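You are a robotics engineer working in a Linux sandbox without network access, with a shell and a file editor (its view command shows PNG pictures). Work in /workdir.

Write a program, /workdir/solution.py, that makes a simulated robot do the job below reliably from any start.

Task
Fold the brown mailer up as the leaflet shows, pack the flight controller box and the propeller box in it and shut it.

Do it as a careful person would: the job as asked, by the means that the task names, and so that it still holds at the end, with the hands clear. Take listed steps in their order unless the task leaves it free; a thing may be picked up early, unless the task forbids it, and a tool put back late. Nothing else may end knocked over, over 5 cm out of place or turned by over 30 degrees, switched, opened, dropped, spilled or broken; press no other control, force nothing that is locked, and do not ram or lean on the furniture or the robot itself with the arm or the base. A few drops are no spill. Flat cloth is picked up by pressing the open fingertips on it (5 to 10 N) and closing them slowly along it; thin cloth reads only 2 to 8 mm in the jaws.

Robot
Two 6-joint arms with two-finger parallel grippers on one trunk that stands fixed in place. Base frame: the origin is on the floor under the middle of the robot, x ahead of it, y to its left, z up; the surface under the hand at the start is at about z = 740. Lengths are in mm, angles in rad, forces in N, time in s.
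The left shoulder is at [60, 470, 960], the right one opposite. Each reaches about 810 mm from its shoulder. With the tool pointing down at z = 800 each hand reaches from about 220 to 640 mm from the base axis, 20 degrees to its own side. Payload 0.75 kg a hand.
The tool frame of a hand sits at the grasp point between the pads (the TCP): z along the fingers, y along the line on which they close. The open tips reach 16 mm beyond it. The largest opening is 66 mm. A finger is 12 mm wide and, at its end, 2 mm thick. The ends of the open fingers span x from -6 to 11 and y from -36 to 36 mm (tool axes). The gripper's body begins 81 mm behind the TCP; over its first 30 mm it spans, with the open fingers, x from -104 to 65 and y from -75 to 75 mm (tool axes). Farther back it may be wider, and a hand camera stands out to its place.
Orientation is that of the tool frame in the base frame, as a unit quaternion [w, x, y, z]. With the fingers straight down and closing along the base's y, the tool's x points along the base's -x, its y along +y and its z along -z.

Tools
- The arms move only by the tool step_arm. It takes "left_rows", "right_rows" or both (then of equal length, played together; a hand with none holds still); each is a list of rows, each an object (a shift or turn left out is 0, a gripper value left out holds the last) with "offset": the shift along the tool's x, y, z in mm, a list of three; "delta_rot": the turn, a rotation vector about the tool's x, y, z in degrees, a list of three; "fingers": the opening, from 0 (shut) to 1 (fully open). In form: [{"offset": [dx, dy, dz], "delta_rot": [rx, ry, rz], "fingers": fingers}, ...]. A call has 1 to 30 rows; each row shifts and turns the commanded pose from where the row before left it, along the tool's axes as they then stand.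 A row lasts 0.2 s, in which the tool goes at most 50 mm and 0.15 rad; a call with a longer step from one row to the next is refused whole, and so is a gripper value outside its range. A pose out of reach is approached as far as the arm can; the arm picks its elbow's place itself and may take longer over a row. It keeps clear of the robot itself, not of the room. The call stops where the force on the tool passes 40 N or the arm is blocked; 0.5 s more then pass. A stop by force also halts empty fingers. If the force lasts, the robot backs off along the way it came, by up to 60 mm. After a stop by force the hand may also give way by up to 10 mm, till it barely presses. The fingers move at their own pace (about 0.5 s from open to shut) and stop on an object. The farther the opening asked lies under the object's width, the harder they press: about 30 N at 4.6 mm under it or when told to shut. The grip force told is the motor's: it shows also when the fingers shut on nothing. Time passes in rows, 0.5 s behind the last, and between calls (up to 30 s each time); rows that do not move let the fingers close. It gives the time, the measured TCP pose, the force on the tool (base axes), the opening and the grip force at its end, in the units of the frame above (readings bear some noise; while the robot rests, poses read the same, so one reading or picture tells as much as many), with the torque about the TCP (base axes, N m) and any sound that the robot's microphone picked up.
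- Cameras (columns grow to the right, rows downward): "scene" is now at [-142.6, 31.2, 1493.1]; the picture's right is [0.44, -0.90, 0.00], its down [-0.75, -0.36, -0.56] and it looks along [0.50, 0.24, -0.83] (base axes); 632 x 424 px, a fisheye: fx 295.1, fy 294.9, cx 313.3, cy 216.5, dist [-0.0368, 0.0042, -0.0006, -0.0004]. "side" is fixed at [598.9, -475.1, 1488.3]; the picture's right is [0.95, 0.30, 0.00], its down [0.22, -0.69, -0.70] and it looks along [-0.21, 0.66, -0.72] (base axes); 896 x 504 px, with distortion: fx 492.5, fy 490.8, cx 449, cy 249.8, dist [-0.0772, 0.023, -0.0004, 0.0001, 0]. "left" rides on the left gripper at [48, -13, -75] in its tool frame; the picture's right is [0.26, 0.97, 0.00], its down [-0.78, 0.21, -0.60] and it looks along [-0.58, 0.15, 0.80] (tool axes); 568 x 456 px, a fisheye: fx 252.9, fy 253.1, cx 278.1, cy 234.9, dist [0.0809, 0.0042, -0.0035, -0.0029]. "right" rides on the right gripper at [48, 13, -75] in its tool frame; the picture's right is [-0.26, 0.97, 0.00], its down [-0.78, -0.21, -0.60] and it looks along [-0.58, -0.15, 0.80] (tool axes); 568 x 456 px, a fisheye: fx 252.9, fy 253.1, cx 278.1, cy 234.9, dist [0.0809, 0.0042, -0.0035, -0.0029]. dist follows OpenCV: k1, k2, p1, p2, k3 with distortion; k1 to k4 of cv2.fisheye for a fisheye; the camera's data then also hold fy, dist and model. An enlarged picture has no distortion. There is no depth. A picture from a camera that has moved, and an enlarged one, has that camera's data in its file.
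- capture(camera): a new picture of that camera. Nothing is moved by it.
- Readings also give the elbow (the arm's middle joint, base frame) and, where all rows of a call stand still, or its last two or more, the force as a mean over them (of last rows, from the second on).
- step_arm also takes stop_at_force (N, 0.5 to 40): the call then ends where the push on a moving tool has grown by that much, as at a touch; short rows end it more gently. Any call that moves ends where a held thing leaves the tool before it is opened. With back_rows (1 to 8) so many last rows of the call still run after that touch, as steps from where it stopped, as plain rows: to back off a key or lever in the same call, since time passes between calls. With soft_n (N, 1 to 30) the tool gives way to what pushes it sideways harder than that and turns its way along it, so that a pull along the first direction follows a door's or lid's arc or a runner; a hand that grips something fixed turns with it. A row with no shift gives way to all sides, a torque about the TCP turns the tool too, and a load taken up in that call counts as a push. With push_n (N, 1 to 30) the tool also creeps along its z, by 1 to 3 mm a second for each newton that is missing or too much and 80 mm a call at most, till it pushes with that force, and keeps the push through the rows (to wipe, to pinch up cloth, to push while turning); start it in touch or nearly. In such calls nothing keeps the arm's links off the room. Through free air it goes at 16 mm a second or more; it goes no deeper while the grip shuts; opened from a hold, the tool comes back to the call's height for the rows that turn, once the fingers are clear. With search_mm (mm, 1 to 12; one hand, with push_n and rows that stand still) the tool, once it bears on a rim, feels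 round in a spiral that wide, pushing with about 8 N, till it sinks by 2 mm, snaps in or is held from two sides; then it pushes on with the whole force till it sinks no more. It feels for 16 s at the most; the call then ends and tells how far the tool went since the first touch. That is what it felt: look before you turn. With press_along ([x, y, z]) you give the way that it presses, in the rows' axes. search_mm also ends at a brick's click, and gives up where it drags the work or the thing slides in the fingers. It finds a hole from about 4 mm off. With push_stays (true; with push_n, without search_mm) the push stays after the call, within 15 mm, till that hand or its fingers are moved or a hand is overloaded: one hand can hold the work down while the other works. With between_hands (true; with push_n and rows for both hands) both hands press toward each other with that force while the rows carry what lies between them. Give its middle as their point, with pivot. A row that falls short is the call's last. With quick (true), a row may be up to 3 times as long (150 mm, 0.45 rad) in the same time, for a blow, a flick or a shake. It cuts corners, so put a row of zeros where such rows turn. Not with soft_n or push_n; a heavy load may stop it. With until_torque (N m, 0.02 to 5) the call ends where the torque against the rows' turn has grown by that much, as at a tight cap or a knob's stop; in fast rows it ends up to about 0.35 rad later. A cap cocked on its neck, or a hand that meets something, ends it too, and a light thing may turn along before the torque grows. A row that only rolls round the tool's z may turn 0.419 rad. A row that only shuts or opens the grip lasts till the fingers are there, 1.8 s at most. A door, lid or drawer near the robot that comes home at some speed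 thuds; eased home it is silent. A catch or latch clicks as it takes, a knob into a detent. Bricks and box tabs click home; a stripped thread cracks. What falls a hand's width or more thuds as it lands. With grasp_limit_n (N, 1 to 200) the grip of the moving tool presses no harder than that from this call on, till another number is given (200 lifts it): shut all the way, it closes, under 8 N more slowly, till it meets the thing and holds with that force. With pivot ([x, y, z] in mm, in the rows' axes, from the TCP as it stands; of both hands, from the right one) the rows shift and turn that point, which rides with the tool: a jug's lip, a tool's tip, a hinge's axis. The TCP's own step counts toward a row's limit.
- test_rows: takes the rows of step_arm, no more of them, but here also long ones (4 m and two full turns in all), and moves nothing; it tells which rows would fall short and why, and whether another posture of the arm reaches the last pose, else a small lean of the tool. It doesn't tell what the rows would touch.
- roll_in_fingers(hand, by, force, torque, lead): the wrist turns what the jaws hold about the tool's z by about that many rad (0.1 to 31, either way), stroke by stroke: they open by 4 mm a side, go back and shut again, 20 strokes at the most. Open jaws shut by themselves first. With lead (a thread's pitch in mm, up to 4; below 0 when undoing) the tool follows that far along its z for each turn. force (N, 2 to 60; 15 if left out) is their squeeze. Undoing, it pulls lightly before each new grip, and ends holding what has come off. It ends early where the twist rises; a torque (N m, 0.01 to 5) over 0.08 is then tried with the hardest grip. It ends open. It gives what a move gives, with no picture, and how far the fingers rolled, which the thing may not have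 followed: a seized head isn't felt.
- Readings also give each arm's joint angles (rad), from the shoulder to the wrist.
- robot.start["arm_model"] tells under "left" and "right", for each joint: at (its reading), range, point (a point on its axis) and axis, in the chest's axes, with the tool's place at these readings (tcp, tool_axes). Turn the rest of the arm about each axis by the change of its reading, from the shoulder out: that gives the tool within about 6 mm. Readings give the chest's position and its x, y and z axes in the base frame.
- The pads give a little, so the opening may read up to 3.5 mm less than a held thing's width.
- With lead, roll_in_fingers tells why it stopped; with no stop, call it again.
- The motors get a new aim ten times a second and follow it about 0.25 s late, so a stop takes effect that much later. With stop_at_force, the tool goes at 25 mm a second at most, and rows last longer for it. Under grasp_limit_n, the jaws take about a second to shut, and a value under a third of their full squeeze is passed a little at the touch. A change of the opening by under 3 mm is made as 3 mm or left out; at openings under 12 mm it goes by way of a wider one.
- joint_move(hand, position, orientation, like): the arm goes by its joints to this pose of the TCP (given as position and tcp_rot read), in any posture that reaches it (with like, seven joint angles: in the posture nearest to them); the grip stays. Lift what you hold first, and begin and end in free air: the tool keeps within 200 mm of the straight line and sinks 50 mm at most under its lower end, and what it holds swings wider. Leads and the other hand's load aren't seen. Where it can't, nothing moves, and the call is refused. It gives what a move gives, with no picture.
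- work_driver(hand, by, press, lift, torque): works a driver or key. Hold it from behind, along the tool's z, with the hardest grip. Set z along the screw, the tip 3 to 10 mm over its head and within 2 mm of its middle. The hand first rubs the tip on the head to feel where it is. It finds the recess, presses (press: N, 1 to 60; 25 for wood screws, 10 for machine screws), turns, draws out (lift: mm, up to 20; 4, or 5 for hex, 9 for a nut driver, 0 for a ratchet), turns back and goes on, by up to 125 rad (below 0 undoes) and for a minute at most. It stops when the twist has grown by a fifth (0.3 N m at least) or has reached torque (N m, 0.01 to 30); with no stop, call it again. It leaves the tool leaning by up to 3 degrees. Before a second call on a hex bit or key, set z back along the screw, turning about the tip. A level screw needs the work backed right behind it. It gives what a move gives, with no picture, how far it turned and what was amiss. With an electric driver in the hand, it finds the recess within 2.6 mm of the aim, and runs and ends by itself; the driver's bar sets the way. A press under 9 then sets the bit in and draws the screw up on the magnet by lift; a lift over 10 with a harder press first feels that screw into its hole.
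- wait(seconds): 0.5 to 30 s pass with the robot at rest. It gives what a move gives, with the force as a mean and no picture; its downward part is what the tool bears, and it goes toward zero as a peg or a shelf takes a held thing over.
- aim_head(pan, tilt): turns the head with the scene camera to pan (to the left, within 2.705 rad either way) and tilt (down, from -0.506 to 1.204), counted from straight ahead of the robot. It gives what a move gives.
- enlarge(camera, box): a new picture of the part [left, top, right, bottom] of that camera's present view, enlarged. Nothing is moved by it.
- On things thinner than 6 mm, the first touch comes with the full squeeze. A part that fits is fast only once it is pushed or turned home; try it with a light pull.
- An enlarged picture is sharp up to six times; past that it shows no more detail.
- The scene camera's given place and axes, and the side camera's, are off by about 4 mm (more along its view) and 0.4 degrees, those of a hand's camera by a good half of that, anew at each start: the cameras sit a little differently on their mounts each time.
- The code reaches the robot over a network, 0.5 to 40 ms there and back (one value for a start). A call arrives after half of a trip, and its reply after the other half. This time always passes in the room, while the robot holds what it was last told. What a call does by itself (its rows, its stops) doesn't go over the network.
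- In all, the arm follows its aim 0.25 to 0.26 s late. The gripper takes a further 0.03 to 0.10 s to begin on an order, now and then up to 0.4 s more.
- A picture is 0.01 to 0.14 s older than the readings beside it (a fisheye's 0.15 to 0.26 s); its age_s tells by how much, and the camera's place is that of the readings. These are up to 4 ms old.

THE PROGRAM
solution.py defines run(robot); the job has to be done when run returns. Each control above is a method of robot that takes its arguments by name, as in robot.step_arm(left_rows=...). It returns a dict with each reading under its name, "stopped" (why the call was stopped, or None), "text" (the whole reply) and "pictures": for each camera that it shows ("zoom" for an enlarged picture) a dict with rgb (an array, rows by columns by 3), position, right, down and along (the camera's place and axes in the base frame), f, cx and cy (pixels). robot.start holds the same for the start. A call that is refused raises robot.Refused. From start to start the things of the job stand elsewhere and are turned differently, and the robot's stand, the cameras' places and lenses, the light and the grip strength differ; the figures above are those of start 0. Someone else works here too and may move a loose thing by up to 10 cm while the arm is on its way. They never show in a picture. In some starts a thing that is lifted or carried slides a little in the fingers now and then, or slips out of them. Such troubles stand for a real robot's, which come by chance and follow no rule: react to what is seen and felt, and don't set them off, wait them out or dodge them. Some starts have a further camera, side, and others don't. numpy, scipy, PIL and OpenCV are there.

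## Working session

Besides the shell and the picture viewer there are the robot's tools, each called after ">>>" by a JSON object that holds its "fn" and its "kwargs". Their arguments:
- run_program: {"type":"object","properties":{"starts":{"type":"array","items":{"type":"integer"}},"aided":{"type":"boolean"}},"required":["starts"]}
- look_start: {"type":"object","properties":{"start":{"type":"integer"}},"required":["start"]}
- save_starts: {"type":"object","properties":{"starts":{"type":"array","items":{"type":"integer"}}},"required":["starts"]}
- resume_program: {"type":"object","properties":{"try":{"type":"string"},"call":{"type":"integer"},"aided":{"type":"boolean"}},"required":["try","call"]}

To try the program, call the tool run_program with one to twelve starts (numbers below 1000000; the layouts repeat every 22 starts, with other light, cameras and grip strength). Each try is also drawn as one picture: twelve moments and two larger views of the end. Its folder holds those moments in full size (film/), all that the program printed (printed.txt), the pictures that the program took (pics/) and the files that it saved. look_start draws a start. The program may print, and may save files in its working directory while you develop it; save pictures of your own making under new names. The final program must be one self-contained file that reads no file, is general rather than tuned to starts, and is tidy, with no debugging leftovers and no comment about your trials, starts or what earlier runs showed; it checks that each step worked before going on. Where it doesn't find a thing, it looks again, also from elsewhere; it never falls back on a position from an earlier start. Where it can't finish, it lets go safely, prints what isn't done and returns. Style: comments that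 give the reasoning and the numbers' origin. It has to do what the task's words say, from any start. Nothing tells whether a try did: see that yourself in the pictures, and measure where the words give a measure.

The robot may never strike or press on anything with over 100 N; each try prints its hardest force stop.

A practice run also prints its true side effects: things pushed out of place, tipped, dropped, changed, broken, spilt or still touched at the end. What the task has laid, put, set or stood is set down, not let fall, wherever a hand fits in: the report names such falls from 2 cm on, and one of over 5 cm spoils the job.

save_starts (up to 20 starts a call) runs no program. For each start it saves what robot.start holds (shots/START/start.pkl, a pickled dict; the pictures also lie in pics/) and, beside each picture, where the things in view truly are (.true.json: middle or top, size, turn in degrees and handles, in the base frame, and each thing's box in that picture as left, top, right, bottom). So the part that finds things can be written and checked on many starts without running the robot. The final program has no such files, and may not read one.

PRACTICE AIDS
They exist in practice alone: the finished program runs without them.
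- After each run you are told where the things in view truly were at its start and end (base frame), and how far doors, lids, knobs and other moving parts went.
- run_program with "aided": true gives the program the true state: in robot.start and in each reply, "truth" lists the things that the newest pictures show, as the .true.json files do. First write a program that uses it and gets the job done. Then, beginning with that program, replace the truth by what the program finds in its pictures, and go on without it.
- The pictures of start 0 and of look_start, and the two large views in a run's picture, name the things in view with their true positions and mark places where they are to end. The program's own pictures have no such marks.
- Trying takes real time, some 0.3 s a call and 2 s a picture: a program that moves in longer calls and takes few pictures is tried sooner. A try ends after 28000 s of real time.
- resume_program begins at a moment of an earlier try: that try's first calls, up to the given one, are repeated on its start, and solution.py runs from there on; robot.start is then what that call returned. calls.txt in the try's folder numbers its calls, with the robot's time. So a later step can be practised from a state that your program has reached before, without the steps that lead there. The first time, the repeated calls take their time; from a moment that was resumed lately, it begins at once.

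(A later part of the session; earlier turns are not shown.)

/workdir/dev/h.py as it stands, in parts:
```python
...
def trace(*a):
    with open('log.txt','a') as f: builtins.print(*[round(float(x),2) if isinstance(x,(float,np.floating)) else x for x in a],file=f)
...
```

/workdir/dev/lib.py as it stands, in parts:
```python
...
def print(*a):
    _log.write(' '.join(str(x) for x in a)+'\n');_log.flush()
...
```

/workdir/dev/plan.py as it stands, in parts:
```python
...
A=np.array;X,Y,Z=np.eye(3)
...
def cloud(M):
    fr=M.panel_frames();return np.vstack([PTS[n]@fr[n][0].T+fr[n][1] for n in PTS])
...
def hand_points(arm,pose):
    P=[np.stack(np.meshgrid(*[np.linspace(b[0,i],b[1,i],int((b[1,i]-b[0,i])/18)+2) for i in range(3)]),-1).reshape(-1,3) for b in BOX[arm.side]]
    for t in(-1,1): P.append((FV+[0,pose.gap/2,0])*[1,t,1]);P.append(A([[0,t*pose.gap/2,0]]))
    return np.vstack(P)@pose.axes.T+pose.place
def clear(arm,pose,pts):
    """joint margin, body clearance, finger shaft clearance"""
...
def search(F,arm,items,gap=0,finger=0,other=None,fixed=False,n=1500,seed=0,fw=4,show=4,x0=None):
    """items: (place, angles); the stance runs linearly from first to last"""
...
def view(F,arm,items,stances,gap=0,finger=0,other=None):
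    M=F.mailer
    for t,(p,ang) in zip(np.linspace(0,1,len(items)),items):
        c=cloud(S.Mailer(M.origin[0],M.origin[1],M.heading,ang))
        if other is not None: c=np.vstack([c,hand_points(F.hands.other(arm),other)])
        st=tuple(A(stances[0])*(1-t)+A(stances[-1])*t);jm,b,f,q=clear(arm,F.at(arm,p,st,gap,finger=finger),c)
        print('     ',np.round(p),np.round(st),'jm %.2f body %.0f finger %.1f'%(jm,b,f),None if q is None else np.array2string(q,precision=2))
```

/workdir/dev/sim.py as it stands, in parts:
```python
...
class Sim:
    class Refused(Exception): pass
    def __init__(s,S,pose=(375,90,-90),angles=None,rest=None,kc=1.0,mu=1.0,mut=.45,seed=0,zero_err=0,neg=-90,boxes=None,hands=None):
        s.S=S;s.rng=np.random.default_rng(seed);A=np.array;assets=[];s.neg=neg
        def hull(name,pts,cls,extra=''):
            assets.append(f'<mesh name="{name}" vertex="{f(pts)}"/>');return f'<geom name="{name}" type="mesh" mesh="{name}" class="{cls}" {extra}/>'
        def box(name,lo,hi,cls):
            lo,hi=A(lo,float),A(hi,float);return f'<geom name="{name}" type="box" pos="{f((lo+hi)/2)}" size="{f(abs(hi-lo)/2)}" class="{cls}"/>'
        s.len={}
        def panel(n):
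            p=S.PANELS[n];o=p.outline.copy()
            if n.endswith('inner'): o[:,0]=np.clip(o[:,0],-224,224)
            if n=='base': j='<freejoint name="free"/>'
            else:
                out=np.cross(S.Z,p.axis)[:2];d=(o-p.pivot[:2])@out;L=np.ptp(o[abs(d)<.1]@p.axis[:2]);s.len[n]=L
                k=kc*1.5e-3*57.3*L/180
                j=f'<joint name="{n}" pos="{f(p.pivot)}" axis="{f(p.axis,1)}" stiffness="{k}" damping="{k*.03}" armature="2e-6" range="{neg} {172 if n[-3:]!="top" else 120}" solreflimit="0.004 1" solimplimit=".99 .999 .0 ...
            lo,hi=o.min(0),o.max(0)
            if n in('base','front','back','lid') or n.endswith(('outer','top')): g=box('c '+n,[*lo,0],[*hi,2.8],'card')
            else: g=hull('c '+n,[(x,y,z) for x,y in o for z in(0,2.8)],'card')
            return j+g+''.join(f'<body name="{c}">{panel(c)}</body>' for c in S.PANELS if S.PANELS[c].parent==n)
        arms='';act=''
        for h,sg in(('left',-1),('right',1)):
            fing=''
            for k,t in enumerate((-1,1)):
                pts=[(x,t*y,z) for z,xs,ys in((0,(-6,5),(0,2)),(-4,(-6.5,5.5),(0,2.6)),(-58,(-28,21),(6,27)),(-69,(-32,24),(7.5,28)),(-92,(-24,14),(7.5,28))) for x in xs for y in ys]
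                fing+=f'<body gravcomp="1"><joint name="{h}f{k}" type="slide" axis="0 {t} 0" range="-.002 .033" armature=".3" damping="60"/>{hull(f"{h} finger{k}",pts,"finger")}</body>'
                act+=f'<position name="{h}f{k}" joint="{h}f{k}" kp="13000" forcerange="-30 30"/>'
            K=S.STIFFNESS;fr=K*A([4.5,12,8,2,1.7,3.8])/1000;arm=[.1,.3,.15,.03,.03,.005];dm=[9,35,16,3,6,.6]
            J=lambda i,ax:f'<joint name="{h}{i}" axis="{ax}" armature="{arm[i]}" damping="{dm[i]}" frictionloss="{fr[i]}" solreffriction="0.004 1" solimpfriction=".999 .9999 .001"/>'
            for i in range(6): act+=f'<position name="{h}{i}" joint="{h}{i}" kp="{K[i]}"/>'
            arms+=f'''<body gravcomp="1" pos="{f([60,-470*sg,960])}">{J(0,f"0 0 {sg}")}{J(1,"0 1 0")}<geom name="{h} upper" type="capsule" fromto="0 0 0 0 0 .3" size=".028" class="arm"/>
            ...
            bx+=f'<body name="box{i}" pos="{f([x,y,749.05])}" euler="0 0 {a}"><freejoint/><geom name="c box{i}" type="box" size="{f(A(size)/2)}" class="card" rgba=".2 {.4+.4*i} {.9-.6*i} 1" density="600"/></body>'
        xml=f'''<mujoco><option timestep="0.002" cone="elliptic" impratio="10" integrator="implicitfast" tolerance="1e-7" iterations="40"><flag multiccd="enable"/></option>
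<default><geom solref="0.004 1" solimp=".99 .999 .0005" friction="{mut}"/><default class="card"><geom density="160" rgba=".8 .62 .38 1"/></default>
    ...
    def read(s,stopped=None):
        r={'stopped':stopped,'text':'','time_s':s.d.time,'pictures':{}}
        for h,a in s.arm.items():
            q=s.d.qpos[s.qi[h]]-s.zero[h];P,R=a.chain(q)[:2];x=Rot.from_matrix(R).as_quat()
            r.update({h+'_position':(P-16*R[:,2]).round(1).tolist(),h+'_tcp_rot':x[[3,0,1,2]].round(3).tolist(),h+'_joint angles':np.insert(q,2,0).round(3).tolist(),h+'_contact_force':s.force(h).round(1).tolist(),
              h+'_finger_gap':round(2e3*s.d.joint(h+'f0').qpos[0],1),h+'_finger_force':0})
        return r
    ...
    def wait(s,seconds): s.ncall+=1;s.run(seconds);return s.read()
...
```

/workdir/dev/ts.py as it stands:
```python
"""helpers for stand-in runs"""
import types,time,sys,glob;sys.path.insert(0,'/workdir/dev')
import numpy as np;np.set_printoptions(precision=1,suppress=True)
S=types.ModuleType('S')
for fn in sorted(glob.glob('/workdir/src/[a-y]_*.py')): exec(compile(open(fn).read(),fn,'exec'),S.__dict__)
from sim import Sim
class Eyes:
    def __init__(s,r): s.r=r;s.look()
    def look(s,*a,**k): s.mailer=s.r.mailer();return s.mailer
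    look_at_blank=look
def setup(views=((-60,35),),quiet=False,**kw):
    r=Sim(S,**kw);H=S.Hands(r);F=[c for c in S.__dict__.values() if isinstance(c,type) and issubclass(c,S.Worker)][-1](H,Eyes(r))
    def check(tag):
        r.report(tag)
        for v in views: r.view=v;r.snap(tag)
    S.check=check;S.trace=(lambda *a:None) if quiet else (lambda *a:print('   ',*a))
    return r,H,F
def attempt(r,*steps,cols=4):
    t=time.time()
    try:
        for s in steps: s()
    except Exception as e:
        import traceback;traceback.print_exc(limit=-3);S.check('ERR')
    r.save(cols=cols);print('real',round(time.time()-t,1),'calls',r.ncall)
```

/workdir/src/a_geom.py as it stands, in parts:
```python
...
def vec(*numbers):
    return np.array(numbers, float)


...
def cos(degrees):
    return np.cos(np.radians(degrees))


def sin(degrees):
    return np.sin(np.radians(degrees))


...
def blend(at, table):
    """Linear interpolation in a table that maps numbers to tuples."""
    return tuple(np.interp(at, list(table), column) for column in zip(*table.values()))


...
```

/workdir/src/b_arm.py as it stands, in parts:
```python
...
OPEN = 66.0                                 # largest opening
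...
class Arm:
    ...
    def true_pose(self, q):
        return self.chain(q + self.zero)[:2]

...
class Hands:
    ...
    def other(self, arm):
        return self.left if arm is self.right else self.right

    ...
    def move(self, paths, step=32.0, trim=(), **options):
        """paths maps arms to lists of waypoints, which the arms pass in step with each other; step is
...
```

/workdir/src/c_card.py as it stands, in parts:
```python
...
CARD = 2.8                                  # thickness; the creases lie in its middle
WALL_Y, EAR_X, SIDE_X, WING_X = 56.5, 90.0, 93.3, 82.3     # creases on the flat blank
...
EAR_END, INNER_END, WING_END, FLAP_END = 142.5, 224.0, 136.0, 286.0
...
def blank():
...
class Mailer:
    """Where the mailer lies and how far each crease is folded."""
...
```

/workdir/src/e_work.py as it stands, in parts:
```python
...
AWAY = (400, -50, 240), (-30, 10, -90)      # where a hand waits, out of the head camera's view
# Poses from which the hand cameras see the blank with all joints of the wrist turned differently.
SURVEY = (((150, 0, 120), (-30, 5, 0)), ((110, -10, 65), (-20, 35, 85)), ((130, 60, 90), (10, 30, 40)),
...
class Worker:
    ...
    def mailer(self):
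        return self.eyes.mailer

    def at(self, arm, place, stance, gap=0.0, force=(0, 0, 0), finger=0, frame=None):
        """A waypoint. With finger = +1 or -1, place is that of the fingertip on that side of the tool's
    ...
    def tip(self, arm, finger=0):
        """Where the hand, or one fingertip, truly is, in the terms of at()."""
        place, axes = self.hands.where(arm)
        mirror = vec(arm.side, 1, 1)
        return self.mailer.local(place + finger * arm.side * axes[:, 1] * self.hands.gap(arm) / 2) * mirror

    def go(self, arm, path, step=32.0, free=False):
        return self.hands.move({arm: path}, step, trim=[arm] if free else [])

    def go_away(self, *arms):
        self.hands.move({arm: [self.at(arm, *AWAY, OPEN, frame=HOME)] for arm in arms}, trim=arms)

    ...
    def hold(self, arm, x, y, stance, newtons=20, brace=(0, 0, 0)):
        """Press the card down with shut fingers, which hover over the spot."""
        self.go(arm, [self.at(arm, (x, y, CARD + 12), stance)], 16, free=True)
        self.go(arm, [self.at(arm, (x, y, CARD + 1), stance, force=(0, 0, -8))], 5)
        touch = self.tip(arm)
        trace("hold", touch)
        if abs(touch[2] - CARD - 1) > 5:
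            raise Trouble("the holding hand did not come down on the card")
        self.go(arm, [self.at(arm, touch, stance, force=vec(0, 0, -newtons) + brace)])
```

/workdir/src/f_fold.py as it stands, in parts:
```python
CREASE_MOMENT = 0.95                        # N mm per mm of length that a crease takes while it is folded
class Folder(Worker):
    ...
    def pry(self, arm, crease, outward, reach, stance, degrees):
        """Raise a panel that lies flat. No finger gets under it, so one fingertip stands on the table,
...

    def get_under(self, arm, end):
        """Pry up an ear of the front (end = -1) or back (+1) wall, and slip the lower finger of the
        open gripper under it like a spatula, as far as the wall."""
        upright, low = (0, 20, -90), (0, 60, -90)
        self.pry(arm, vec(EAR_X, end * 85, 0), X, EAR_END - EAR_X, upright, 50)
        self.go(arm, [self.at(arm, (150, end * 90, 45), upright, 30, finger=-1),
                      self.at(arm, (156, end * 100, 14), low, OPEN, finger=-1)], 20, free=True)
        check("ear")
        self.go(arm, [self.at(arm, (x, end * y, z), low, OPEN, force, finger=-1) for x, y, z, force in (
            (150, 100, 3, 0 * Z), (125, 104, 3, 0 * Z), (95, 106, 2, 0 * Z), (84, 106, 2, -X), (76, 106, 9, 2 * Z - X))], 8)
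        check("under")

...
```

```bash
cd /workdir/dev; cat > p2.py <<'E'
from plan import *
r,H,F=setup(pose=(372,90,-90))
L,R=H.left,H.right
def ear(end,a,rad=42,z=16,off=4):
    d=A([S.cos(a),-end*S.sin(a),0]);n=A([-S.sin(a),-end*S.cos(a),0])
    return (A([90,end*56.5,z])+rad*d-off*n,{'back':90,'front':90,**{f'{s} {"back" if end>0 else "front"} ear':a for s in('left','right')}})
for arm in (R,L):
    print(arm.name);search(F,arm,[ear(1,a) for a in (10,35,60,85,110,135,155,172)],n=900,show=4)
for arm in (R,L):
    print(arm.name,'straddle')
    for a,st in((10,(-20,15,0)),(50,(-20,15,0)),(90,(-10,15,0)),(130,(-10,15,0)),(170,(0,15,0))):
        view(F,arm,[ear(-1,a,38,28)],[st],66 if a<150 else 30,-1)
print('holders')
for p,st,ang in(((50,-5,3),(-25,30,-90),{'back':92,'front':95}),((140,20,3),(0,38,-90),{'back':92,'front':158}),((140,20,3),(0,38,-90),{'back':92,'front':125}),((140,-15,3),(0,40,-90),{'back':158}),((140,-15,3),(0,40,-90),{'back':140}),((140,0,3),(-12,41,31),{'back':158}),((140,0,3),(-12,41,31),{'back':140})):
    view(F,R,[(p,ang)],[st])
search(F,R,[((142,0,3),{k:a,'back':a if k=='back' else 92}) for k in('back','front') for a in(110,125,140,150,160)],fixed=True,n=500)
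E
time python3 p2.py | cut -c1-110
```

```text
right
  score 1.2 [ 7. 56. 65.] [-70.  38.  81.]
  score -1.9 [ -3.  56. -85.] [-22.  46. -91.]
  score -3.0 [-30.  59. -10.] [-23.  48.  70.]
  score -4.2 [-36.  41. -33.] [-30.  49. -30.]
      [ 7. 56. 65.] jm 0.01 body 2 finger -0.7 [0.58 0.87 1.58 1.47 0.84 3.01]
      [-4. 53. 67.] jm 0.35 body 4 finger 0.5 [0.66 0.78 1.76 1.74 0.65 2.67]
      [-15.  51.  70.] jm 0.34 body 10 finger 1.3 [0.78 0.72 1.85 2.09 0.46 2.31]
      [-26.  48.  72.] jm 0.16 body 14 finger 4.7 [0.89 0.71 1.84 2.54 0.28 1.86]
      [-37.  46.  74.] jm 0.03 body 10 finger 7.5 [ 0.99  0.73  1.76 -2.77  0.15  0.87]
      [-48.  43.  77.] jm 0.11 body 6 finger 7.6 [ 1.06  0.78  1.61 -1.44  0.23 -0.51]
      [-59.  41.  79.] jm 0.30 body 12 finger 6.6 [ 1.09  0.84  1.44 -1.01  0.42 -1.  ]
      [-70.  38.  81.] jm 0.51 body 7 finger 5.6 [ 1.11  0.91  1.26 -0.82  0.63 -1.29]
left
  score 5.3 [ 7. 56. 59.] [-62.  40.  76.]
  score 3.4 [ -1.  53. 130.] [-15.  48.  89.]
  score -2.3 [ -6.  56. -94.] [-25.  47. -96.]
  score -3.8 [-37.  40. -29.] [-24.  55. -26.]
      [ 7. 56. 59.] jm 0.19 body 7 finger 0.3 [0.18 0.75 1.89 1.3  1.03 2.83]
      [-3. 54. 62.] jm 0.50 body 6 finger 1.3 [0.23 0.66 2.08 1.53 0.88 2.52]
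      [-13.  51.  64.] jm 0.64 body 9 finger 2.2 [0.33 0.59 2.22 1.84 0.76 2.21]
      [-23.  49.  67.] jm 0.53 body 14 finger 4.1 [0.46 0.55 2.3  2.19 0.65 1.91]
      [-32.  47.  69.] jm 0.42 body 11 finger 8.2 [0.6  0.53 2.3  2.55 0.54 1.61]
      [-42.  45.  71.] jm 0.06 body 5 finger 7.7 [0.72 0.52 2.25 2.94 0.41 1.26]
      [-52.  42.  74.] jm 0.17 body 8 finger 5.8 [ 0.8   0.54  2.17 -2.83  0.31  0.75]
      [-62.  40.  76.] jm 0.16 body 7 finger 6.4 [ 0.85  0.56  2.08 -2.16  0.28  0.05]
right straddle
      [128. -54.  28.] [-20.  15.   0.] jm 0.44 body 49 finger -4.2 [ 1.07  0.57  1.75  0.07  0.56 -0.55]
      [117. -30.  28.] [-20.  15.   0.] jm 0.49 body 60 finger -2.8 [ 1.04  0.63  1.65  0.08  0.61 -0.59]
      [ 94. -18.  28.] [-10.  15.   0.] jm 0.58 body 54 finger -3.1 [ 1.02  0.7   1.5   0.15  0.7  -0.65]
      [ 69. -25.  28.] [-10.  15.   0.] jm 0.63 body 48 finger 0.4 [ 1.06  0.75  1.39  0.13  0.75 -0.59]
      [ 53. -46.  28.] [ 0. 15.  0.] jm 0.70 body 42 finger 4.6 [ 1.06  0.8   1.3   0.17  0.82 -0.61]
left straddle
      [128. -54.  28.] [-20.  15.   0.] jm 0.19 body 49 finger -4.2 [ 0.77  0.27  2.35  0.38  0.31 -1.15]
      [117. -30.  28.] [-20.  15.   0.] jm 0.24 body 60 finger -3.4 [ 0.74  0.32  2.26  0.35  0.36 -1.15]
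      [ 94. -18.  28.] [-10.  15.   0.] jm 0.33 body 54 finger -3.1 [ 0.74  0.37  2.14  0.37  0.45 -1.15]
      [ 69. -25.  28.] [-10.  15.   0.] jm 0.34 body 48 finger 0.4 [ 0.81  0.4   2.09  0.33  0.46 -1.04]
      [ 53. -46.  28.] [ 0. 15.  0.] jm 0.40 body 42 finger 4.6 [ 0.82  0.43  2.03  0.36  0.52 -1.05]
holders
      [50 -5  3] [-25.  30. -90.] jm 0.24 body -19 finger 7.1 [1.01 0.81 1.46 0.19 0.36 0.85]
      [140  20   3] [  0.  38. -90.] jm 0.41 body 8 finger 7.1 [ 0.71  0.73  1.71  1.17  0.53 -0.28]
      [140  20   3] [  0.  38. -90.] jm 0.41 body 8 finger 7.1 [ 0.71  0.73  1.71  1.17  0.53 -0.28]
      [140 -15   3] [  0.  40. -90.] jm 0.37 body 4 finger 6.7 [ 0.76  0.69  1.84  1.4   0.49 -0.49]
      [140 -15   3] [  0.  40. -90.] jm 0.37 body 4 finger 6.7 [ 0.76  0.69  1.84  1.4   0.49 -0.49]
      [140   0   3] [-12.  41.  31.] jm 0.11 body 21 finger 4.3 [ 0.78  0.67  1.89  1.7   0.37 -2.91]
      [140   0   3] [-12.  41.  31.] jm 0.11 body 21 finger 4.3 [ 0.78  0.67  1.89  1.7   0.37 -2.91]
  score 21.9 [-6. 41. 35.] 
  score 20.7 [-12.  44. -37.] 
  score 20.7 [-13.  44. -36.] 
  score 20.1 [  4.  45. -41.] 
      [-6. 41. 35.] jm 0.22 body 21 finger 5.0 [ 0.75  0.69  1.85  1.5   0.45 -2.8 ]
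      [-6. 41. 35.] jm 0.22 body 21 finger 5.0 [ 0.75  0.69  1.85  1.5   0.45 -2.8 ]
      [-6. 41. 35.] jm 0.22 body 21 finger 5.0 [ 0.75  0.69  1.85  1.5   0.45 -2.8 ]
      [-6. 41. 35.] jm 0.22 body 21 finger 5.0 [ 0.75  0.69  1.85  1.5   0.45 -2.8 ]
      [-6. 41. 35.] jm 0.22 body 21 finger 5.0 [ 0.75  0.69  1.85  1.5   0.45 -2.8 ]
      [-6. 41. 35.] jm 0.22 body 21 finger 5.0 [ 0.75  0.69  1.85  1.5   0.45 -2.8 ]
      [-6. 41. 35.] jm 0.22 body 21 finger 5.0 [ 0.75  0.69  1.85  1.5   0.45 -2.8 ]
      [-6. 41. 35.] jm 0.22 body 21 finger 5.0 [ 0.75  0.69  1.85  1.5   0.45 -2.8 ]
      [-6. 41. 35.] jm 0.22 body 21 finger 5.0 [ 0.75  0.69  1.85  1.5   0.45 -2.8 ]
      [-6. 41. 35.] jm 0.22 body 21 finger 5.0 [ 0.75  0.69  1.85  1.5   0.45 -2.8 ]
real	0m14.795s
user	0m14.957s
sys	0m0.035s
```

```bash
cd /workdir; python3 - <<'E'
s=open('src/f_fold.py').read()
a=s.index('    def get_under(')
s=s[:a]+'''    def raise_wall(self, wall):
        """The left hand folds the front or the back wall over while the right one holds the blank."""
        arm, holder, end = self.left, self.right, 1 if wall == "back" else -1
        upright, low, inside, beside = (0, 20, -90), (0, 60, -90), (-45, 33, 25), (-6, 41, 35)
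        # The lid goes on from the back wall, so there the hand turns along and keeps it between its fingers.
        stances = ({0: low, 25: (3, 71, -68), 60: (9, 77, -28), 100: (33, 63, 28), 130: (55, 49, 50), 165: (60, 47, 51)}
                   if wall == "back" else
                   {0: low, 30: (-5, 60, -95), 60: (-10, 55, -100), 90: (-12, 46, -110), 125: (-8, 30, -120), 160: (-8, 24, -125)})

        def behind(angle, x, load):
            """The lower finger behind the wall, 52 mm from the crease."""
            along, inward = vec(0, end * cos(angle), sin(angle)), vec(0, -end * sin(angle), cos(angle))
            # Past the upright the push slants downward, so that it also presses the base on the table.
            push = inward - np.interp(angle, (70, 110, 160), (0, 0.5, 0.3)) * along
            place = vec(x, end * WALL_Y, 0) + 52 * along + np.interp(angle, (0, 45), (2, -2)) * inward
            return self.at(arm, place, blend(angle, stances), OPEN, load * CREASE_MOMENT * 180 / 52 * push, finger=-1)

        def swing(start, stop, x, loads):
            count = int(abs(stop - start) / 9) + 2
            self.go(arm, [behind(angle, x, load) for angle, load
                          in zip(np.linspace(start, stop, count), np.linspace(*loads, count))], 9)

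        self.hands.move({holder: [self.at(holder, (60, -20, 130), inside), self.at(holder, (45, -8, 40), inside)],
                         arm: [self.at(arm, (170, end * 85, 110), upright, 30),
                               self.at(arm, (140, end * 85, 40), upright, 30)]})
        self.hold(holder, 45, -8 + 8 * end, inside)
        self.pry(arm, vec(EAR_X, end * 85, 0), X, EAR_END - EAR_X, upright, 50)
        self.go(arm, [self.at(arm, (150, end * 90, 45), upright, 30, finger=-1),
                      self.at(arm, (160, end * 100, 14), low, OPEN, finger=-1)], 20, free=True)
        check("ear")
        # The lower finger slips under the ear like a spatula. It would wedge under the wall, so it
        # first lifts the wall by the ear's root, and goes further in once the wall stays ajar.
        self.go(arm, [self.at(arm, (x, end * y, 3), low, OPEN, finger=-1) for x, y in ((150, 100), (125, 104))]
                + [behind(0, 86, 0)], 8)
        check("under")
        swing(5, 75, 84, (1, 1))
        check("75")
        swing(65, 15, 84, (0.5, 0))
        self.go(arm, [behind(12, 66, 0)], 8, free=True)
        # The wall would come down on the holding hand, which therefore moves to the side.
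        self.go(holder, [self.at(holder, (45, -8, 20), inside), self.at(holder, (142, -12 * end, 30), beside)], 24)
        self.hold(holder, 142, -12 * end, beside, 24)
        check("moved")
        swing(20, 75, 66, (0, 1))
        swing(80, 120, 66, (1, 1));check('120')
        swing(125, 158, 66, (1, 1))
        self.hands.wait(8)
        check("158")
        swing(150, 75, 66, (0.7, 0))
        self.go(arm, [behind(70, 175, 0)], free=True)
        self.go(holder, [self.at(holder, (142, -12 * end, 20), beside), self.at(holder, (200, -20, 100), beside)], free=True)
        check("out")

    def fold_back_wall(self):
        self.raise_wall("back")

    def fold_front_wall(self):
        self.raise_wall("front")

    def behind_ear(self, end, angle, radius, height):
        along, inward = vec(cos(angle), -end * sin(angle), 0), vec(-sin(angle), -end * cos(angle), 0)
        return vec(EAR_X, end * (WALL_Y + CARD / 2), height) + radius * along - 4 * inward, inward

    def fold_front_ear(self, arm):
        """One finger of the open gripper takes the ear round, and the other one stays outside the
        wall, so that in the end the two are pinched together."""
        stance = (15, 15, 0)

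        def pose(angle, lift=0):
            place, inward = self.behind_ear(-1, angle, 38, 28 + lift)
            return self.at(arm, place, stance, np.interp(angle, (110, 160), (OPEN, 24)), finger=-1)

        self.go(arm, [pose(-25, 75), pose(-25)], 24, free=True)
        self.go(arm, [pose(angle) for angle in range(-10, 161, 10)], 8)
        pinch = vec(EAR_X - 38, -WALL_Y + 2, 28)
        self.go(arm, [self.at(arm, pinch, stance, 8)] * 4, 8)
        check("pinched")
        self.go(arm, [self.at(arm, pinch + 6 * Y, stance, 30), self.at(arm, pinch + vec(0, 6, 60), stance, 30)], 16, free=True)
        check("ear")

    def fold_back_ear(self, arm):
        """The lid leaves no room to pinch this ear. It is pushed low down, where the wall gives least."""
        stances = {10: (0, 52, -90), 45: (0, 48, -90), 80: (-2, 36, -90), 110: (-12, 20, -90), 140: (-60, 19, -90),
                   170: (-90, 27, -90)}

        def pose(angle, radius=42, height=16, load=1):
            place, inward = self.behind_ear(1, angle, radius, height)
            return self.at(arm, place, blend(angle, stances), 0, load * 1.3 * inward)

        self.go(arm, [pose(-15, 95, 90, 0), pose(-15, 75, 20, 0), pose(-15, load=0)], 24, free=True)
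        self.go(arm, [pose(angle) for angle in range(0, 181, 10)], 8)
        self.hands.wait(2)
        check("pushed")
        self.go(arm, [pose(angle, load=0) for angle in (170, 155, 140)] + [pose(130, 62, 25, 0), pose(130, 70, 90, 0)], 12, free=True)
        check("ear")

    def fold_ears(self):
        for arm in self.arms:
            holder, beside = self.hands.other(arm), (10, 35, 35)
            self.go(holder, [self.at(holder, (190, 0, 120), beside), self.at(holder, (150, 0, 50), beside)])
            self.hold(holder, 140, 0, beside, 20)
            self.fold_back_ear(arm)
            self.fold_front_ear(arm)
            self.go(holder, [self.at(holder, (142, 0, 20), beside), self.at(holder, (200, 0, 120), beside)], free=True)
            self.go(arm, [self.at(arm, (190, -20, 130), beside)])
'''
open('src/f_fold.py','w').write(s)
E
cd dev; cat > t1.py <<'E'
from ts import *
r,H,F=setup(views=((-150,25),),pose=(372,90,-90),quiet=True)
attempt(r,F.fold_back_wall,F.eyes.look,F.fold_front_wall,cols=5)
E
python3 t1.py;  cat > t2.py <<'E'
from ts import *
r,H,F=setup(views=((-150,25),),pose=(372,90,-90),angles={'back':90,'front':90,'left back ear':12,'left front ear':12},quiet=True)
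attempt(r,F.fold_ears)
E
python3 t2.py
```

```text
[ear] t17 M(373,91,-90) tilt0 LBE=15/16
      hits right f~base 19.0, left f~table 10.8, left f~left back ear 10.4
[under] t20 M(373,90,-90) tilt0 LBE=25/16
      hits right f~base 26.5, left f~left back ear 2.8, left f~table 18.1
      NEAR left rail~table 10
[75] t23 M(371,80,-95) tilt0 LBE=83/43
      hits left f~table 2.9, right f~base 48.1, left f~left back ear 6.6
      NEAR left rail~table 0
[moved] t34 M(391,60,-111) tilt0 LBE=43/43
      hits right f~base 32.3, left f~left back ear 19.9, right f~right outer 14.5
      NEAR left rail~left inner 0, left rail~table 0, right fisheye~packs 11
[120] t40 M(391,60,-111) tilt0 LBE=43/43
      hits right f~right outer 15.0
      NEAR left rail~table 9, left rail~left inner 6, right fisheye~packs 11
[158] t50 M(391,60,-111) tilt0 LBE=43/43
      hits right f~right outer 15.0
      NEAR right fisheye~packs 11
[out] t57 M(390,59,-111) tilt0 LBE=43/43
      hits right f~right outer 15.0
      NEAR right fisheye~packs 11
[ear] t72 M(391,60,-111) tilt0 LFE=18/19 LBE=43/43
      hits right f~base 25.4, left f~table 10.9, left f~left front ear 8.5
[under] t75 M(389,59,-110) tilt0 LFE=25/19 LBE=43/43
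      hits right f~base 32.2, left f~table 15.5, left f~left front ear 2.8
      NEAR left rail~table 0
[75] t77 M(389,60,-109) tilt0 LFE=88/46 LBE=43/43
      hits left f~table 2.2, right f~base 79.6, left f~left front ear 11.7
      NEAR left rail~table 11
[moved] t98 M(377,61,-104) tilt0 LFE=148/90 LBE=43/43
      hits right f~base 21.4, left f~left front ear 5.4, right f~right outer 25.2
      NEAR right fisheye~packs 0
[120] t102 M(378,63,-104) tilt0 LFE=90/90 LBE=43/43
      hits left f~left front ear 2.7, right f~right outer 80.9
      NEAR right fisheye~packs 8
[158] t111 M(380,66,-104) tilt0 LFE=90/90 LBE=43/43
      hits right f~right outer 74.0, right f~right top 1.5
      NEAR right fisheye~packs 0
[out] t130 M(379,65,-104) tilt0 LFE=90/90 LBE=43/43
      hits right f~right outer 25.7, left f~left front ear 2.7
      NEAR right fisheye~packs 8
real 34.6 calls 52
[pushed] t20 M(394,83,-98) tilt0 front=90/90 back=88/90 lid=9/0 LFE=12/12 LBE=16/16 LW=5/0
      hits right f~right outer 31.3, left f~left back ear 3.4, left rail~left wing 21.3, right rail~right wing 8.6, left d405~left wing 10.6, left mount~left wing 21.0, left d405~lid 18.5, left d405~flap 16.3, left f~lid 7.2, left f~back 1.8, left rail~lid 3.2
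      NEAR right rail~right wing -1, left rail~table 10, left rail~left wing -0, left d405~left wing -1, left motor~left wing 0, left mount~left wing -0, left motor~lid 0, left d405~lid -0, left d405~flap -0, left mount~lid 3, left mount~flap 8, left rail~lid -1, left fisheye~front 0
[ear] t23 M(394,82,-98) tilt0 front=90/90 back=103/90 lid=2/0 LFE=12/12 LBE=15/16
      hits left rail~lid 3.4, left d405~lid 11.5, left d405~flap 11.0, left d405~left wing 3.3, left mount~left wing 16.9, right f~right outer 26.0, left f~left front ear 0.3, left f~front 0.1
      NEAR left rail~lid 1, left motor~lid 6, left motor~left wing 10, left d405~lid -0, left d405~flap -0, left d405~left wing -1, left mount~lid 0, left mount~flap 5, left mount~left wing -0, left fisheye~front 4, right rail~right wing 5, left motor~flap 5
[pinched] t33 M(395,80,-98) tilt0 front=90/90 back=93/90 LFE=12/12 LBE=16/16
      hits right f~right outer 29.3, left d405~flap 1.7, right rail~right wing 1.1, left f~left front ear 44.5, left f~front 45.4
      NEAR left d405~flap -0, right rail~right wing -0
[ear] t35 M(395,80,-98) tilt0 front=90/90 back=93/90 LFE=12/12 LBE=16/16
      hits right rail~right wing 0.4, right f~right outer 14.7, left f~front 0.5
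      NEAR right rail~right wing -0
[pushed] t56 M(419,152,-86) tilt2 front=81/90 back=93/90 lid=24/6 LFE=7/12 LBE=15/16 LW=-20/-4 RBE=9/9 RW=14/0
      hits right rail~right wing 59.9, right f~right outer 14.0, left f~left front ear 21.7, left f~left outer 51.5, right f~right back ear 9.0, right f~right wing 13.7, right motor~right wing 108.2, left rail~left wing 4.8
      NEAR right rail~right wing -2, right rail~box0 10, right rail~table 11, right rail~packs 12, right rail~lid 0, right motor~right wing -0, left rail~left wing -3, left rail~lid 11
[ear] t59 M(361,143,-111) tilt14 front=60/90 back=68/90 lid=47/19 LFE=23/12 LBE=28/16 LO=14/0 LW=-7/-7 RBE=12/9
      hits right rail~right wing 22.7, right motor~right wing 37.1, left f~left outer 36.5, left f~left front ear 1.4, left rail~left wing 5.2, right f~right back ear 5.8, right f~right wing 14.8
      NEAR left rail~lid 11, left rail~left wing -3, right rail~lid 5, right rail~right wing -2, right motor~right wing -0
[pinched] t70 M(357,146,-115) tilt0 front=79/90 back=90/90 lid=34/20 LFE=5/12 LBE=16/16 LO=0/2 LW=-15/-7 RBE=23/32 RW=34/23
      hits right rail~right wing 5.8, right f~right wing 9.0, right f~right back ear 65.6, left f~left outer 48.9, left f~left front ear 3.1, left rail~left wing 1.7, right d405~flap 4.9, right d405~lid 2.9
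      NEAR left rail~left wing -2, right rail~right wing -3, right d405~lid -0, right d405~right wing 0, right d405~flap -0, left d405~flap 5
[ear] t71 M(357,146,-115) tilt3 front=78/90 back=84/90 lid=28/20 flap=2/0 LFE=7/12 LBE=16/16 LO=4/2 LW=-7/-7 RBE=32/32 RW=48/23
      hits left f~left front ear 0.8, right d405~lid 2.1, left rail~left wing 2.2, right f~right wing 3.9, right f~right back ear 24.5, left f~left outer 23.6, right d405~flap 9.1
      NEAR left rail~left wing -1, left d405~flap 11, right d405~lid 0, right d405~flap -1, right d405~right wing 0
real 14.5 calls 28
```

```bash
cd /workdir; python3 - <<'E'
s=open('src/e_work.py').read()
s=s.replace('''    def go_away(self, *arms):''','''    def stance_now(self, arm):
        """The tool axes that the hand was last told, in the terms of at()."""
        return vec(arm.side, 1, 1)[:, None] * (self.mailer.axes.T @ arm.true_pose(arm.q)[1]) * vec(1, arm.side, 1)

    def leave(self, arm, *places):
        """Draw the hand back by way of these places to its own side, without turning it."""
        axes, gap = self.stance_now(arm), self.hands.gap(arm)
        self.go(arm, [self.at(arm, place, axes, gap) for place in (*places, BESIDE)], 24, free=True)

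    def come(self, arm, stance, gap, *places):
        """Turn the hand while it is beside the mailer, then bring it in by way of these places."""
        self.go(arm, [self.at(arm, BESIDE, stance, gap)])
        self.go(arm, [self.at(arm, place, stance, gap) for place in places], 24, free=True)

    def go_away(self, *arms):''')
s=s.replace('''# Poses from which''','''BESIDE = (235, 0, 120)                      # here a hand can turn any way without touching the standing lid
# Poses from which''')
s=s.replace('''        """Press the card down with shut fingers, which hover over the spot."""
        self.go(arm, [self.at(arm, (x, y, CARD + 12), stance)], 16, free=True)
''','''        """Press the card down with shut fingers, which hover 10 mm over the spot."""
''')
open('src/e_work.py','w').write(s)
s=open('src/f_fold.py').read()
def rep(a,b):
    global s
    assert a in s,a
    s=s.replace(a,b)
rep('''        self.hands.move({holder: [self.at(holder, (60, -20, 130), inside), self.at(holder, (45, -8, 40), inside)],
                         arm: [self.at(arm, (170, end * 85, 110), upright, 30),
                               self.at(arm, (140, end * 85, 40), upright, 30)]})
        self.hold(holder, 45, -8 + 8 * end, inside)
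''','''        self.come(holder, inside, 0, (70, -15, 40), (45, -8 + 8 * end, 13))
        self.hold(holder, 45, -8 + 8 * end, inside)
        self.come(arm, upright, 30, (150, end * 85, 50))
''')
rep('''[self.at(arm, (x, end * y, 3), low, OPEN, finger=-1) for x, y in ((150, 100), (125, 104))]
                + [behind(0, 86, 0)], 8)''','''[self.at(arm, (x, end * y, z), low, OPEN, finger=-1)
                      for x, y, z in ((150, 100, 5), (125, 104, 5), (100, 107, 6), (79, 108, 7))], 8)
        trace("under", self.tip(arm, -1))''')
rep("swing(5, 75, 84, (1, 1))","swing(10, 75, 79, (1, 1))")
rep("swing(65, 15, 84, (0.5, 0))","swing(65, 15, 82, (0.5, 0))")
rep('''        self.go(holder, [self.at(holder, (45, -8, 20), inside), self.at(holder, (142, -12 * end, 30), beside)], 24)
''','''        self.go(holder, [self.at(holder, (45, -8, 20), inside), self.at(holder, (142, -12 * end, 13), beside)], 24, free=True)
''')
rep('''        self.go(arm, [behind(70, 175, 0)], free=True)
        self.go(holder, [self.at(holder, (142, -12 * end, 20), beside), self.at(holder, (200, -20, 100), beside)], free=True)
''','''        self.go(arm, [behind(70, 190, 0)])
        self.leave(arm)
        self.leave(holder, (145, -12 * end, 15))
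''')
rep('''        self.go(arm, [pose(-25, 75), pose(-25)], 24, free=True)
''','''        self.come(arm, stance, OPEN, (150, -108, 90))
        self.go(arm, [pose(-25)], 24, free=True)
''')
rep('''        self.go(arm, [self.at(arm, pinch + 6 * Y, stance, 30), self.at(arm, pinch + vec(0, 6, 60), stance, 30)], 16, free=True)
''','''        self.go(arm, [self.at(arm, pinch + 6 * Y, stance, 30)] * 2)
        self.leave(arm, pinch + vec(0, 6, 60), (150, -50, 100))
''')
rep('''        self.go(arm, [pose(-15, 95, 90, 0), pose(-15, 75, 20, 0), pose(-15, load=0)], 24, free=True)
''','''        self.come(arm, stances[10], 0, (170, 80, 30), (135, 76, 16))
''')
rep('''(170, 155, 140)] + [pose(130, 62, 25, 0), pose(130, 70, 90, 0)], 12, free=True)
''','''(170, 155, 140)] + [pose(135, 62, 25, 0)], 12)
        self.leave(arm, (48, -10, 85), (150, -30, 100))
''')
rep('''            self.go(holder, [self.at(holder, (190, 0, 120), beside), self.at(holder, (150, 0, 50), beside)])
''','''            self.come(holder, beside, 0, (180, 0, 35), (140, 0, 13))
''')
rep('''            self.go(holder, [self.at(holder, (142, 0, 20), beside), self.at(holder, (200, 0, 120), beside)], free=True)
            self.go(arm, [self.at(arm, (190, -20, 130), beside)])
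''','''            self.leave(holder, (143, 0, 15), (180, 0, 35))
''')
open('src/f_fold.py','w').write(s)
E
cd dev; python3 t1.py & python3 t2.py > /tmp/o2; wait; cat /tmp/o2
```

```text
[ear] t21 M(373,91,-90) tilt0 LBE=16/16
      hits right f~base 18.3, left f~table 17.7, left f~left back ear 12.5
[under] t24 M(372,86,-92) tilt0 back=2/0 LBE=25/16
      hits right f~base 61.6, left f~left back ear 5.2
[75] t28 M(371,79,-96) tilt0 LBE=80/43
      hits right f~base 99.1, left f~left back ear 7.9
      NEAR left rail~table 9
[moved] t38 M(389,60,-111) tilt0 LBE=43/43
      hits right f~base 40.7, left f~left back ear 36.1, right f~right outer 14.0
      NEAR left rail~left inner 0, left rail~table 0, right fisheye~packs 11
[120] t44 M(389,60,-111) tilt0 LBE=43/43
      hits right f~right outer 14.3
      NEAR left rail~table 0, left rail~left inner 6, right fisheye~packs 11
[158] t54 M(389,60,-111) tilt0 LBE=43/43
      hits right f~right outer 14.5
      NEAR right fisheye~packs 11
[out] t63 M(389,59,-111) tilt0 LBE=43/43
      hits right f~right outer 14.6
      NEAR right fisheye~packs 11
[ear] t84 M(389,59,-111) tilt0 LFE=18/18 LBE=43/43
      hits right f~base 18.3, left f~table 11.0, left f~left front ear 5.2
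[under] t87 M(384,59,-109) tilt0 front=4/0 LFE=26/18 LBE=43/43
      hits right f~base 58.6, left f~left front ear 7.3
      NEAR left rail~table 0
[75] t89 M(385,60,-108) tilt0 LFE=93/48 LBE=43/43
      hits right f~base 70.2, left f~left front ear 11.3
[moved] t108 M(375,61,-105) tilt0 LFE=147/89 LBE=43/43
      hits right f~base 24.3, left f~left front ear 5.7, right f~right outer 39.5
      NEAR right rail~packs 11, right fisheye~packs 8
[120] t113 M(374,61,-104) tilt0 LFE=89/89 LBE=43/43
      hits left f~left front ear 2.8, right f~right outer 40.3
      NEAR right fisheye~packs 0
[158] t122 M(377,64,-104) tilt0 LFE=89/89 LBE=43/43
      hits right f~right outer 66.8, right f~right top 3.8
      NEAR right fisheye~packs 0
[out] t142 M(377,64,-104) tilt0 LFE=89/89 LBE=43/43
      hits right f~right outer 15.0, left f~left front ear 1.8
      NEAR right fisheye~packs 0
real 35.5 calls 56
[pushed] t21 M(398,78,-100) tilt1 front=90/90 back=95/90 LFE=12/12 LBE=16/16 LW=11/2
      hits right f~right outer 38.7, left f~left back ear 1.5, left rail~left wing 21.1, right rail~right wing 10.7, left d405~left wing 50.3, left mount~left wing 14.2, left d405~lid 57.1, left f~lid 5.1, left rail~lid 5.4
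      NEAR right rail~right wing -0, left rail~table 10, left rail~left wing -0, left d405~left wing -1, left mount~left wing -0, left d405~lid -0, left d405~flap 4, left rail~lid -0, left motor~lid 6, left motor~left wing 10, left mount~lid 8, left fisheye~front 0
[ear] t26 M(397,78,-100) tilt0 front=90/90 back=93/90 LFE=12/12 LBE=16/16
      hits left rail~lid 1.4, left d405~left wing 16.0, right f~right outer 34.2, left mount~left wing 13.5, left d405~lid 20.8, left fisheye~front 0.2, left f~left front ear 0.8, left f~front 1.0, left mount~lid 5.5, left d405~flap 0.7, right rail~right wing 3.0
      NEAR left rail~lid 0, left motor~lid 0, left motor~left wing 11, left d405~lid -0, left d405~flap 0, left d405~left wing -1, left mount~lid -0, left mount~left wing -0, left fisheye~front 0, right rail~right wing -0, left mount~flap 4, left motor~flap 5, right d405~right wing 10
[pinched] t38 M(394,77,-98) tilt0 front=90/90 back=94/90 LFE=12/12 LBE=16/16
      hits right rail~right wing 1.8, right f~right outer 26.8, left f~left front ear 158.3, left f~front 185.6
      NEAR right rail~right wing -0
[ear] t42 M(394,77,-98) tilt0 front=90/90 back=94/90 LFE=12/12 LBE=16/16
      hits right rail~right wing 0.6, right f~right outer 14.9, left f~front 1.6
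      NEAR right rail~right wing -0
[pushed] t64 M(376,98,-103) tilt0 front=90/90 back=116/90 lid=3/0 LFE=12/12 LBE=6/16 RBE=6/9
      hits right f~right outer 13.5, right rail~right wing 0.8, left f~left outer 42.4, right f~right back ear 9.1, right f~right wing 20.2, left f~left front ear 17.5, right motor~right wing 6.0, right rail~lid 1.4, right wrist~right wing 2.0, right f~lid 8.0, right wrist~lid 1.7
      NEAR right rail~right wing -0, right rail~box0 11, right rail~table 0, right rail~packs 12, right rail~lid 0, right fisheye~right wing 5, right motor~right wing 0, left rail~left wing 3, right wrist~right wing -0, right wrist~lid -0, right wrist~flap -0, right motor~lid 4, right fisheye~lid 4, right forearm~flap 0
[ear] t69 M(330,90,-113) tilt0 front=90/90 back=90/90 LFE=12/12 LBE=16/16 RBE=9/9
      hits right wrist~lid 0.8, right f~lid 12.5, left f~left outer 71.8, right fisheye~lid 15.2, right rail~lid 18.1, right fisheye~right wing 17.3, left f~left top 27.1, right rail~flap 3.1, right f~right wing 0.1
      NEAR right forearm~flap 1, right wrist~lid 0, right wrist~flap 1, right wrist~right wing 5, right rail~lid -0, right motor~lid 4, right fisheye~lid -0, right fisheye~right wing -1, right motor~flap 0, right rail~flap -0, right motor~right wing 11
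[pinched] t80 M(353,99,-105) tilt0 front=90/90 back=82/90 LFE=12/12 LBE=16/16 RBE=9/9
      hits left f~left outer 51.5, right f~right wing 75.9, right rail~right wing 0.6, right rail~lid 0.2
      NEAR right rail~right wing -0, right rail~lid -0
[ear] t84 M(353,98,-105) tilt0 front=90/90 back=90/90 LFE=12/12 LBE=16/16 RBE=9/9
      hits left f~left outer 17.5, right rail~lid 0.9
      NEAR right rail~lid -0, right rail~right wing 0, right rail~flap 0
real 14.8 calls 36
```

```bash
cd /workdir; sed -i 's/tolerance="1e-7" iterations="40"/tolerance="1e-7" iterations="40" noslip_iterations="8"/' dev/sim.py; python3 - <<'E'
s=open('/workdir/src/f_fold.py').read()
a=s.index('        stances = {10: (0, 52');b=s.index('        def pose(angle, radius=42')
s=s[:a]+'''        stances = {10: (5, 52, 52), 45: (3, 48, 60), 80: (-2, 36, 72), 110: (-12, 20, 82), 140: (-60, 19, 90),
                   170: (-90, 27, 90)}

'''+s[b:]
open('/workdir/src/f_fold.py','w').write(s)
E
cd dev; python3 t1.py | cut -c1-220 | head -26 & python3 t2.py | cut -c1-250 > /tmp/o2; wait; cat /tmp/o2
```

```text
[ear] t21 M(373,91,-90) tilt0 LBE=16/16
      hits right f~base 26.9, left f~table 17.7, left f~left back ear 10.7
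[under] t24 M(373,87,-92) tilt0 back=3/0 LBE=27/16
      hits right f~base 48.0, left f~left back ear 5.0
[75] t28 M(372,80,-97) tilt0 LBE=76/44
      hits right f~base 59.5, left f~left back ear 7.8
      NEAR left rail~table 9
[moved] t38 M(390,64,-111) tilt0 LBE=44/44
      hits right f~base 36.2, left f~left back ear 20.2, right f~right outer 14.1
      NEAR left rail~left inner 0, left rail~table 0, right fisheye~packs 11
[120] t44 M(390,64,-111) tilt0 LBE=44/44
      hits right f~right outer 13.9
      NEAR left rail~table 9, left rail~left inner 6, right fisheye~packs 11
[158] t54 M(390,64,-111) tilt0 LBE=44/44
      hits right f~right outer 13.4
      NEAR right fisheye~packs 11
[out] t63 M(389,63,-111) tilt0 LBE=44/44
      hits right f~right outer 13.5
      NEAR right fisheye~packs 11
[ear] t84 M(390,64,-111) tilt0 LFE=19/19 LBE=44/44
      hits right f~base 20.6, left f~table 31.9, left f~left front ear 9.3
[under] t87 M(387,61,-110) tilt0 front=3/0 LFE=27/19 LBE=44/44
      hits right f~base 50.2, left f~left front ear 4.9
      NEAR left rail~table 0
[75] t89 M(387,60,-108) tilt0 LFE=89/46 LBE=44/44
      hits right f~base 102.0, left f~left front ear 9.0
[ERR] t10 M(372,91,-90) tilt0 front=90/90 back=90/90 LFE=12/12 LBE=12/12
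      hits right f~right outer 13.3
      NEAR right rail~right wing 2
real 0.9 calls 4Traceback (most recent call last):
  File "/workdir/src/b_arm.py", line 172, in <genexpr>
    count = max(self.rows_needed(arm, goal, step) for arm, goal in goals.items())
                ~~~~~~~~~~~~~~~~^^^^^^^^^^^^^^^^^
  File "/workdir/src/b_arm.py", line 193, in rows_needed
    poses = [arm.chain(q)[:2] for q in [arm.q] + arm.way_to(goal, shares)]
                                                 ~~~~~~~~~~^^^^^^^^^^^^^^
  File "/workdir/src/b_arm.py", line 142, in way_to
    raise Trouble(f"the {self.name} hand cannot reach {np.round(pose.place)}")
S.Trouble: the left hand cannot reach [372. 325. 860.]
```

```bash
cd /workdir/dev; cat >> plan.py <<'E'
def optimise(F,arms,items,keys,gap=0,finger=0,iters=1200,fw=4,seed=0,other=None,cap=20,verbose=True):
    """items: (key value, place, angles[, gap]); keys: {key value: stance}"""
    M=F.mailer;cl={}
    for arm in arms:
        cl[arm]=[cloud(S.Mailer(M.origin[0],M.origin[1],M.heading,it[2])) for it in items]
        if other is not None: cl[arm]=[np.vstack([c,hand_points(F.hands.other(arm),F.at(F.hands.other(arm),*other))]) for c in cl[arm]]
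    K=list(keys)
    def ev(x,v=False,cut=-1e9):
        tab=dict(zip(K,map(tuple,x)));tot=0;rows=[]
        for arm in arms:
            q0=None
            for i,(it,c) in enumerate(zip(items,cl[arm])):
                st=S.blend(it[0],tab);jm,b,f,q=clear(arm,F.at(arm,it[1],st,it[3] if len(it)>3 else gap,finger=finger),c)
                s=min(jm*70,b,f*fw+8,cap);tot-=np.exp(min(-s/5,20))+.0001*(q0 is not None and q is not None and 60*np.sum((q-q0)**2)+1e5*(np.abs(q-q0).max()>2));q0=q
                if v:
                    if arm is arms[0]: rows.append(f'   {it[0]:.0f} {np.round(it[1])} {np.round(st)}')
                    rows[i]+=f' | {arm.name[0]} jm{jm:.2f} b{b:.0f} f{f:.0f}'+('' if q is None else f' q3 {q[3]:.1f} q5 {q[5]:.1f}')
                if tot<cut: return tot
        if v: print('\n'.join(rows).replace('. ',' ').replace('.]',']'))
        return tot
    rng=np.random.default_rng(seed);x=A(list(keys.values()),float);s=ev(x)
    for i in range(iters):
        y=x.copy();k=rng.integers(len(K));d=rng.normal(size=3)*[12,5,12]*rng.choice([.3,1])
        y[k:k+rng.integers(1,3)]+=d;e=ev(y,cut=s)
        if e>s: s,x=e,y
    print('cost %.2f'%-s,{k:tuple(int(round(u)) for u in v) for k,v in zip(K,x)})
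    if verbose: ev(x,True)
E
python3 - <<'E'
s=open('/workdir/dev/sim.py').read()
s=s.replace("boxes=None,hands=None):","boxes=None,hands=None,fixed=True):").replace("j='<freejoint name=\"free\"/>'","j='' if fixed else '<freejoint name=\"free\"/>'").replace(' noslip_iterations="8"','')
open('/workdir/dev/sim.py','w').write(s)
E
cat > p2.py <<'E'
from plan import *
r,H,F=setup(pose=(372,90,-90))
L,R=H.left,H.right
def ear(end,a,rad=42,z=16,off=4,back=88):
    d=A([S.cos(a),-end*S.sin(a),0]);n=A([-S.sin(a),-end*S.cos(a),0])
    return (a,A([90,end*57.9,z])+rad*d-off*n,{'back':back,'front':90,**{f'{s} back ear':a for s in('left','right')}})
it=[(10,A([235,0,120]),ear(1,10)[2]),(10,A([135,76,16]),ear(1,10,back=92)[2])]+[ear(1,a,back=92 if a<60 else 86) for a in (10,30,50,70,90,110,130,150,170)]+[(170,A([48,-10,85]),ear(1,100)[2]),(170,A([235,0,120]),ear(1,100)[2])]
optimise(F,[L,R],it,{10:(5,50,80),60:(3,46,80),110:(-12,22,85),140:(-60,19,90),170:(-90,27,90)})
optimise(F,[L,R],it,{10:(5,50,0),60:(3,40,10),110:(-12,22,30),140:(-60,22,50),170:(-90,30,70)},verbose=False)
E
time python3 p2.py
```

```text
cost 21.77 {10: (36, 47, 120), 60: (-9, 47, 123), 110: (-23, 24, 59), 140: (-72, 20, 54), 170: (-93, 38, 96)}
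   10 [235   0 120] [ 36  47 120] | l jm0.65 b30 f30 q3 0.7 q5 2.4 | r jm0.35 b30 f30 q3 0.9 q5 2.7
   10 [135  76  16] [ 36  47 120] | l jm0.54 b18 f21 q3 0.8 q5 2.5 | r jm0.15 b18 f20 q3 0.9 q5 2.9
   10 [132  55  16] [ 36  47 120] | l jm0.57 b12 f3 q3 0.8 q5 2.4 | r jm0.20 b12 f3 q3 0.9 q5 2.8
   30 [128  40  16] [ 18  47 121] | l jm0.90 b12 f4 q3 1.0 q5 2.1 | r jm0.56 b12 f4 q3 1.1 q5 2.5
   50 [120  28  16] [  0  47 122] | l jm0.68 b17 f6 q3 1.4 q5 1.6 | r jm0.49 b13 f6 q3 1.5 q5 2.0
   70 [108  20  16] [-12  43 110] | l jm0.47 b18 f6 q3 1.7 q5 1.7 | r jm0.26 b18 f6 q3 1.5 q5 2.2
   90 [94 16 16] [-17  33  85] | l jm0.26 b18 f4 q3 1.4 q5 2.4 | r jm0.21 b18 f4 q3 0.7 q5 -2.8
   110 [79 17 16] [-23  24  59] | l jm0.21 b14 f2 q3 0.7 q5 -2.6 | r jm0.42 b14 f2 q3 0.2 q5 -1.8
   130 [66 23 16] [-56  21  55] | l jm0.18 b14 f1 q3 -0.2 q5 -1.5 | r jm0.59 b14 f1 q3 -0.2 q5 -1.4
   150 [56 33 16] [-79  26  68] | l jm0.30 b12 f1 q3 -0.7 q5 -1.2 | r jm0.75 b13 f1 q3 -0.5 q5 -1.4
   170 [49 47 16] [-93  38  96] | l jm0.49 b14 f5 q3 -1.2 q5 -1.3 | r jm0.41 b14 f5 q3 -0.7 q5 -1.7
   170 [ 48 -10  85] [-93  38  96] | l jm0.61 b42 f33 q3 -1.0 q5 -1.4 | r jm0.79 b42 f33 q3 -0.7 q5 -1.7
   170 [235   0 120] [-93  38  96] | l jm0.34 b30 f30 q3 -1.2 q5 -1.5 | r jm0.65 b30 f30 q3 -0.9 q5 -1.5
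cost 2.44 {10: (17, 49, -31), 60: (-15, 51, -19), 110: (-31, 21, 60), 140: (-89, 30, 77), 170: (-97, 37, 96)}
real	0m19.045s
user	0m19.192s
sys	0m0.049s
```

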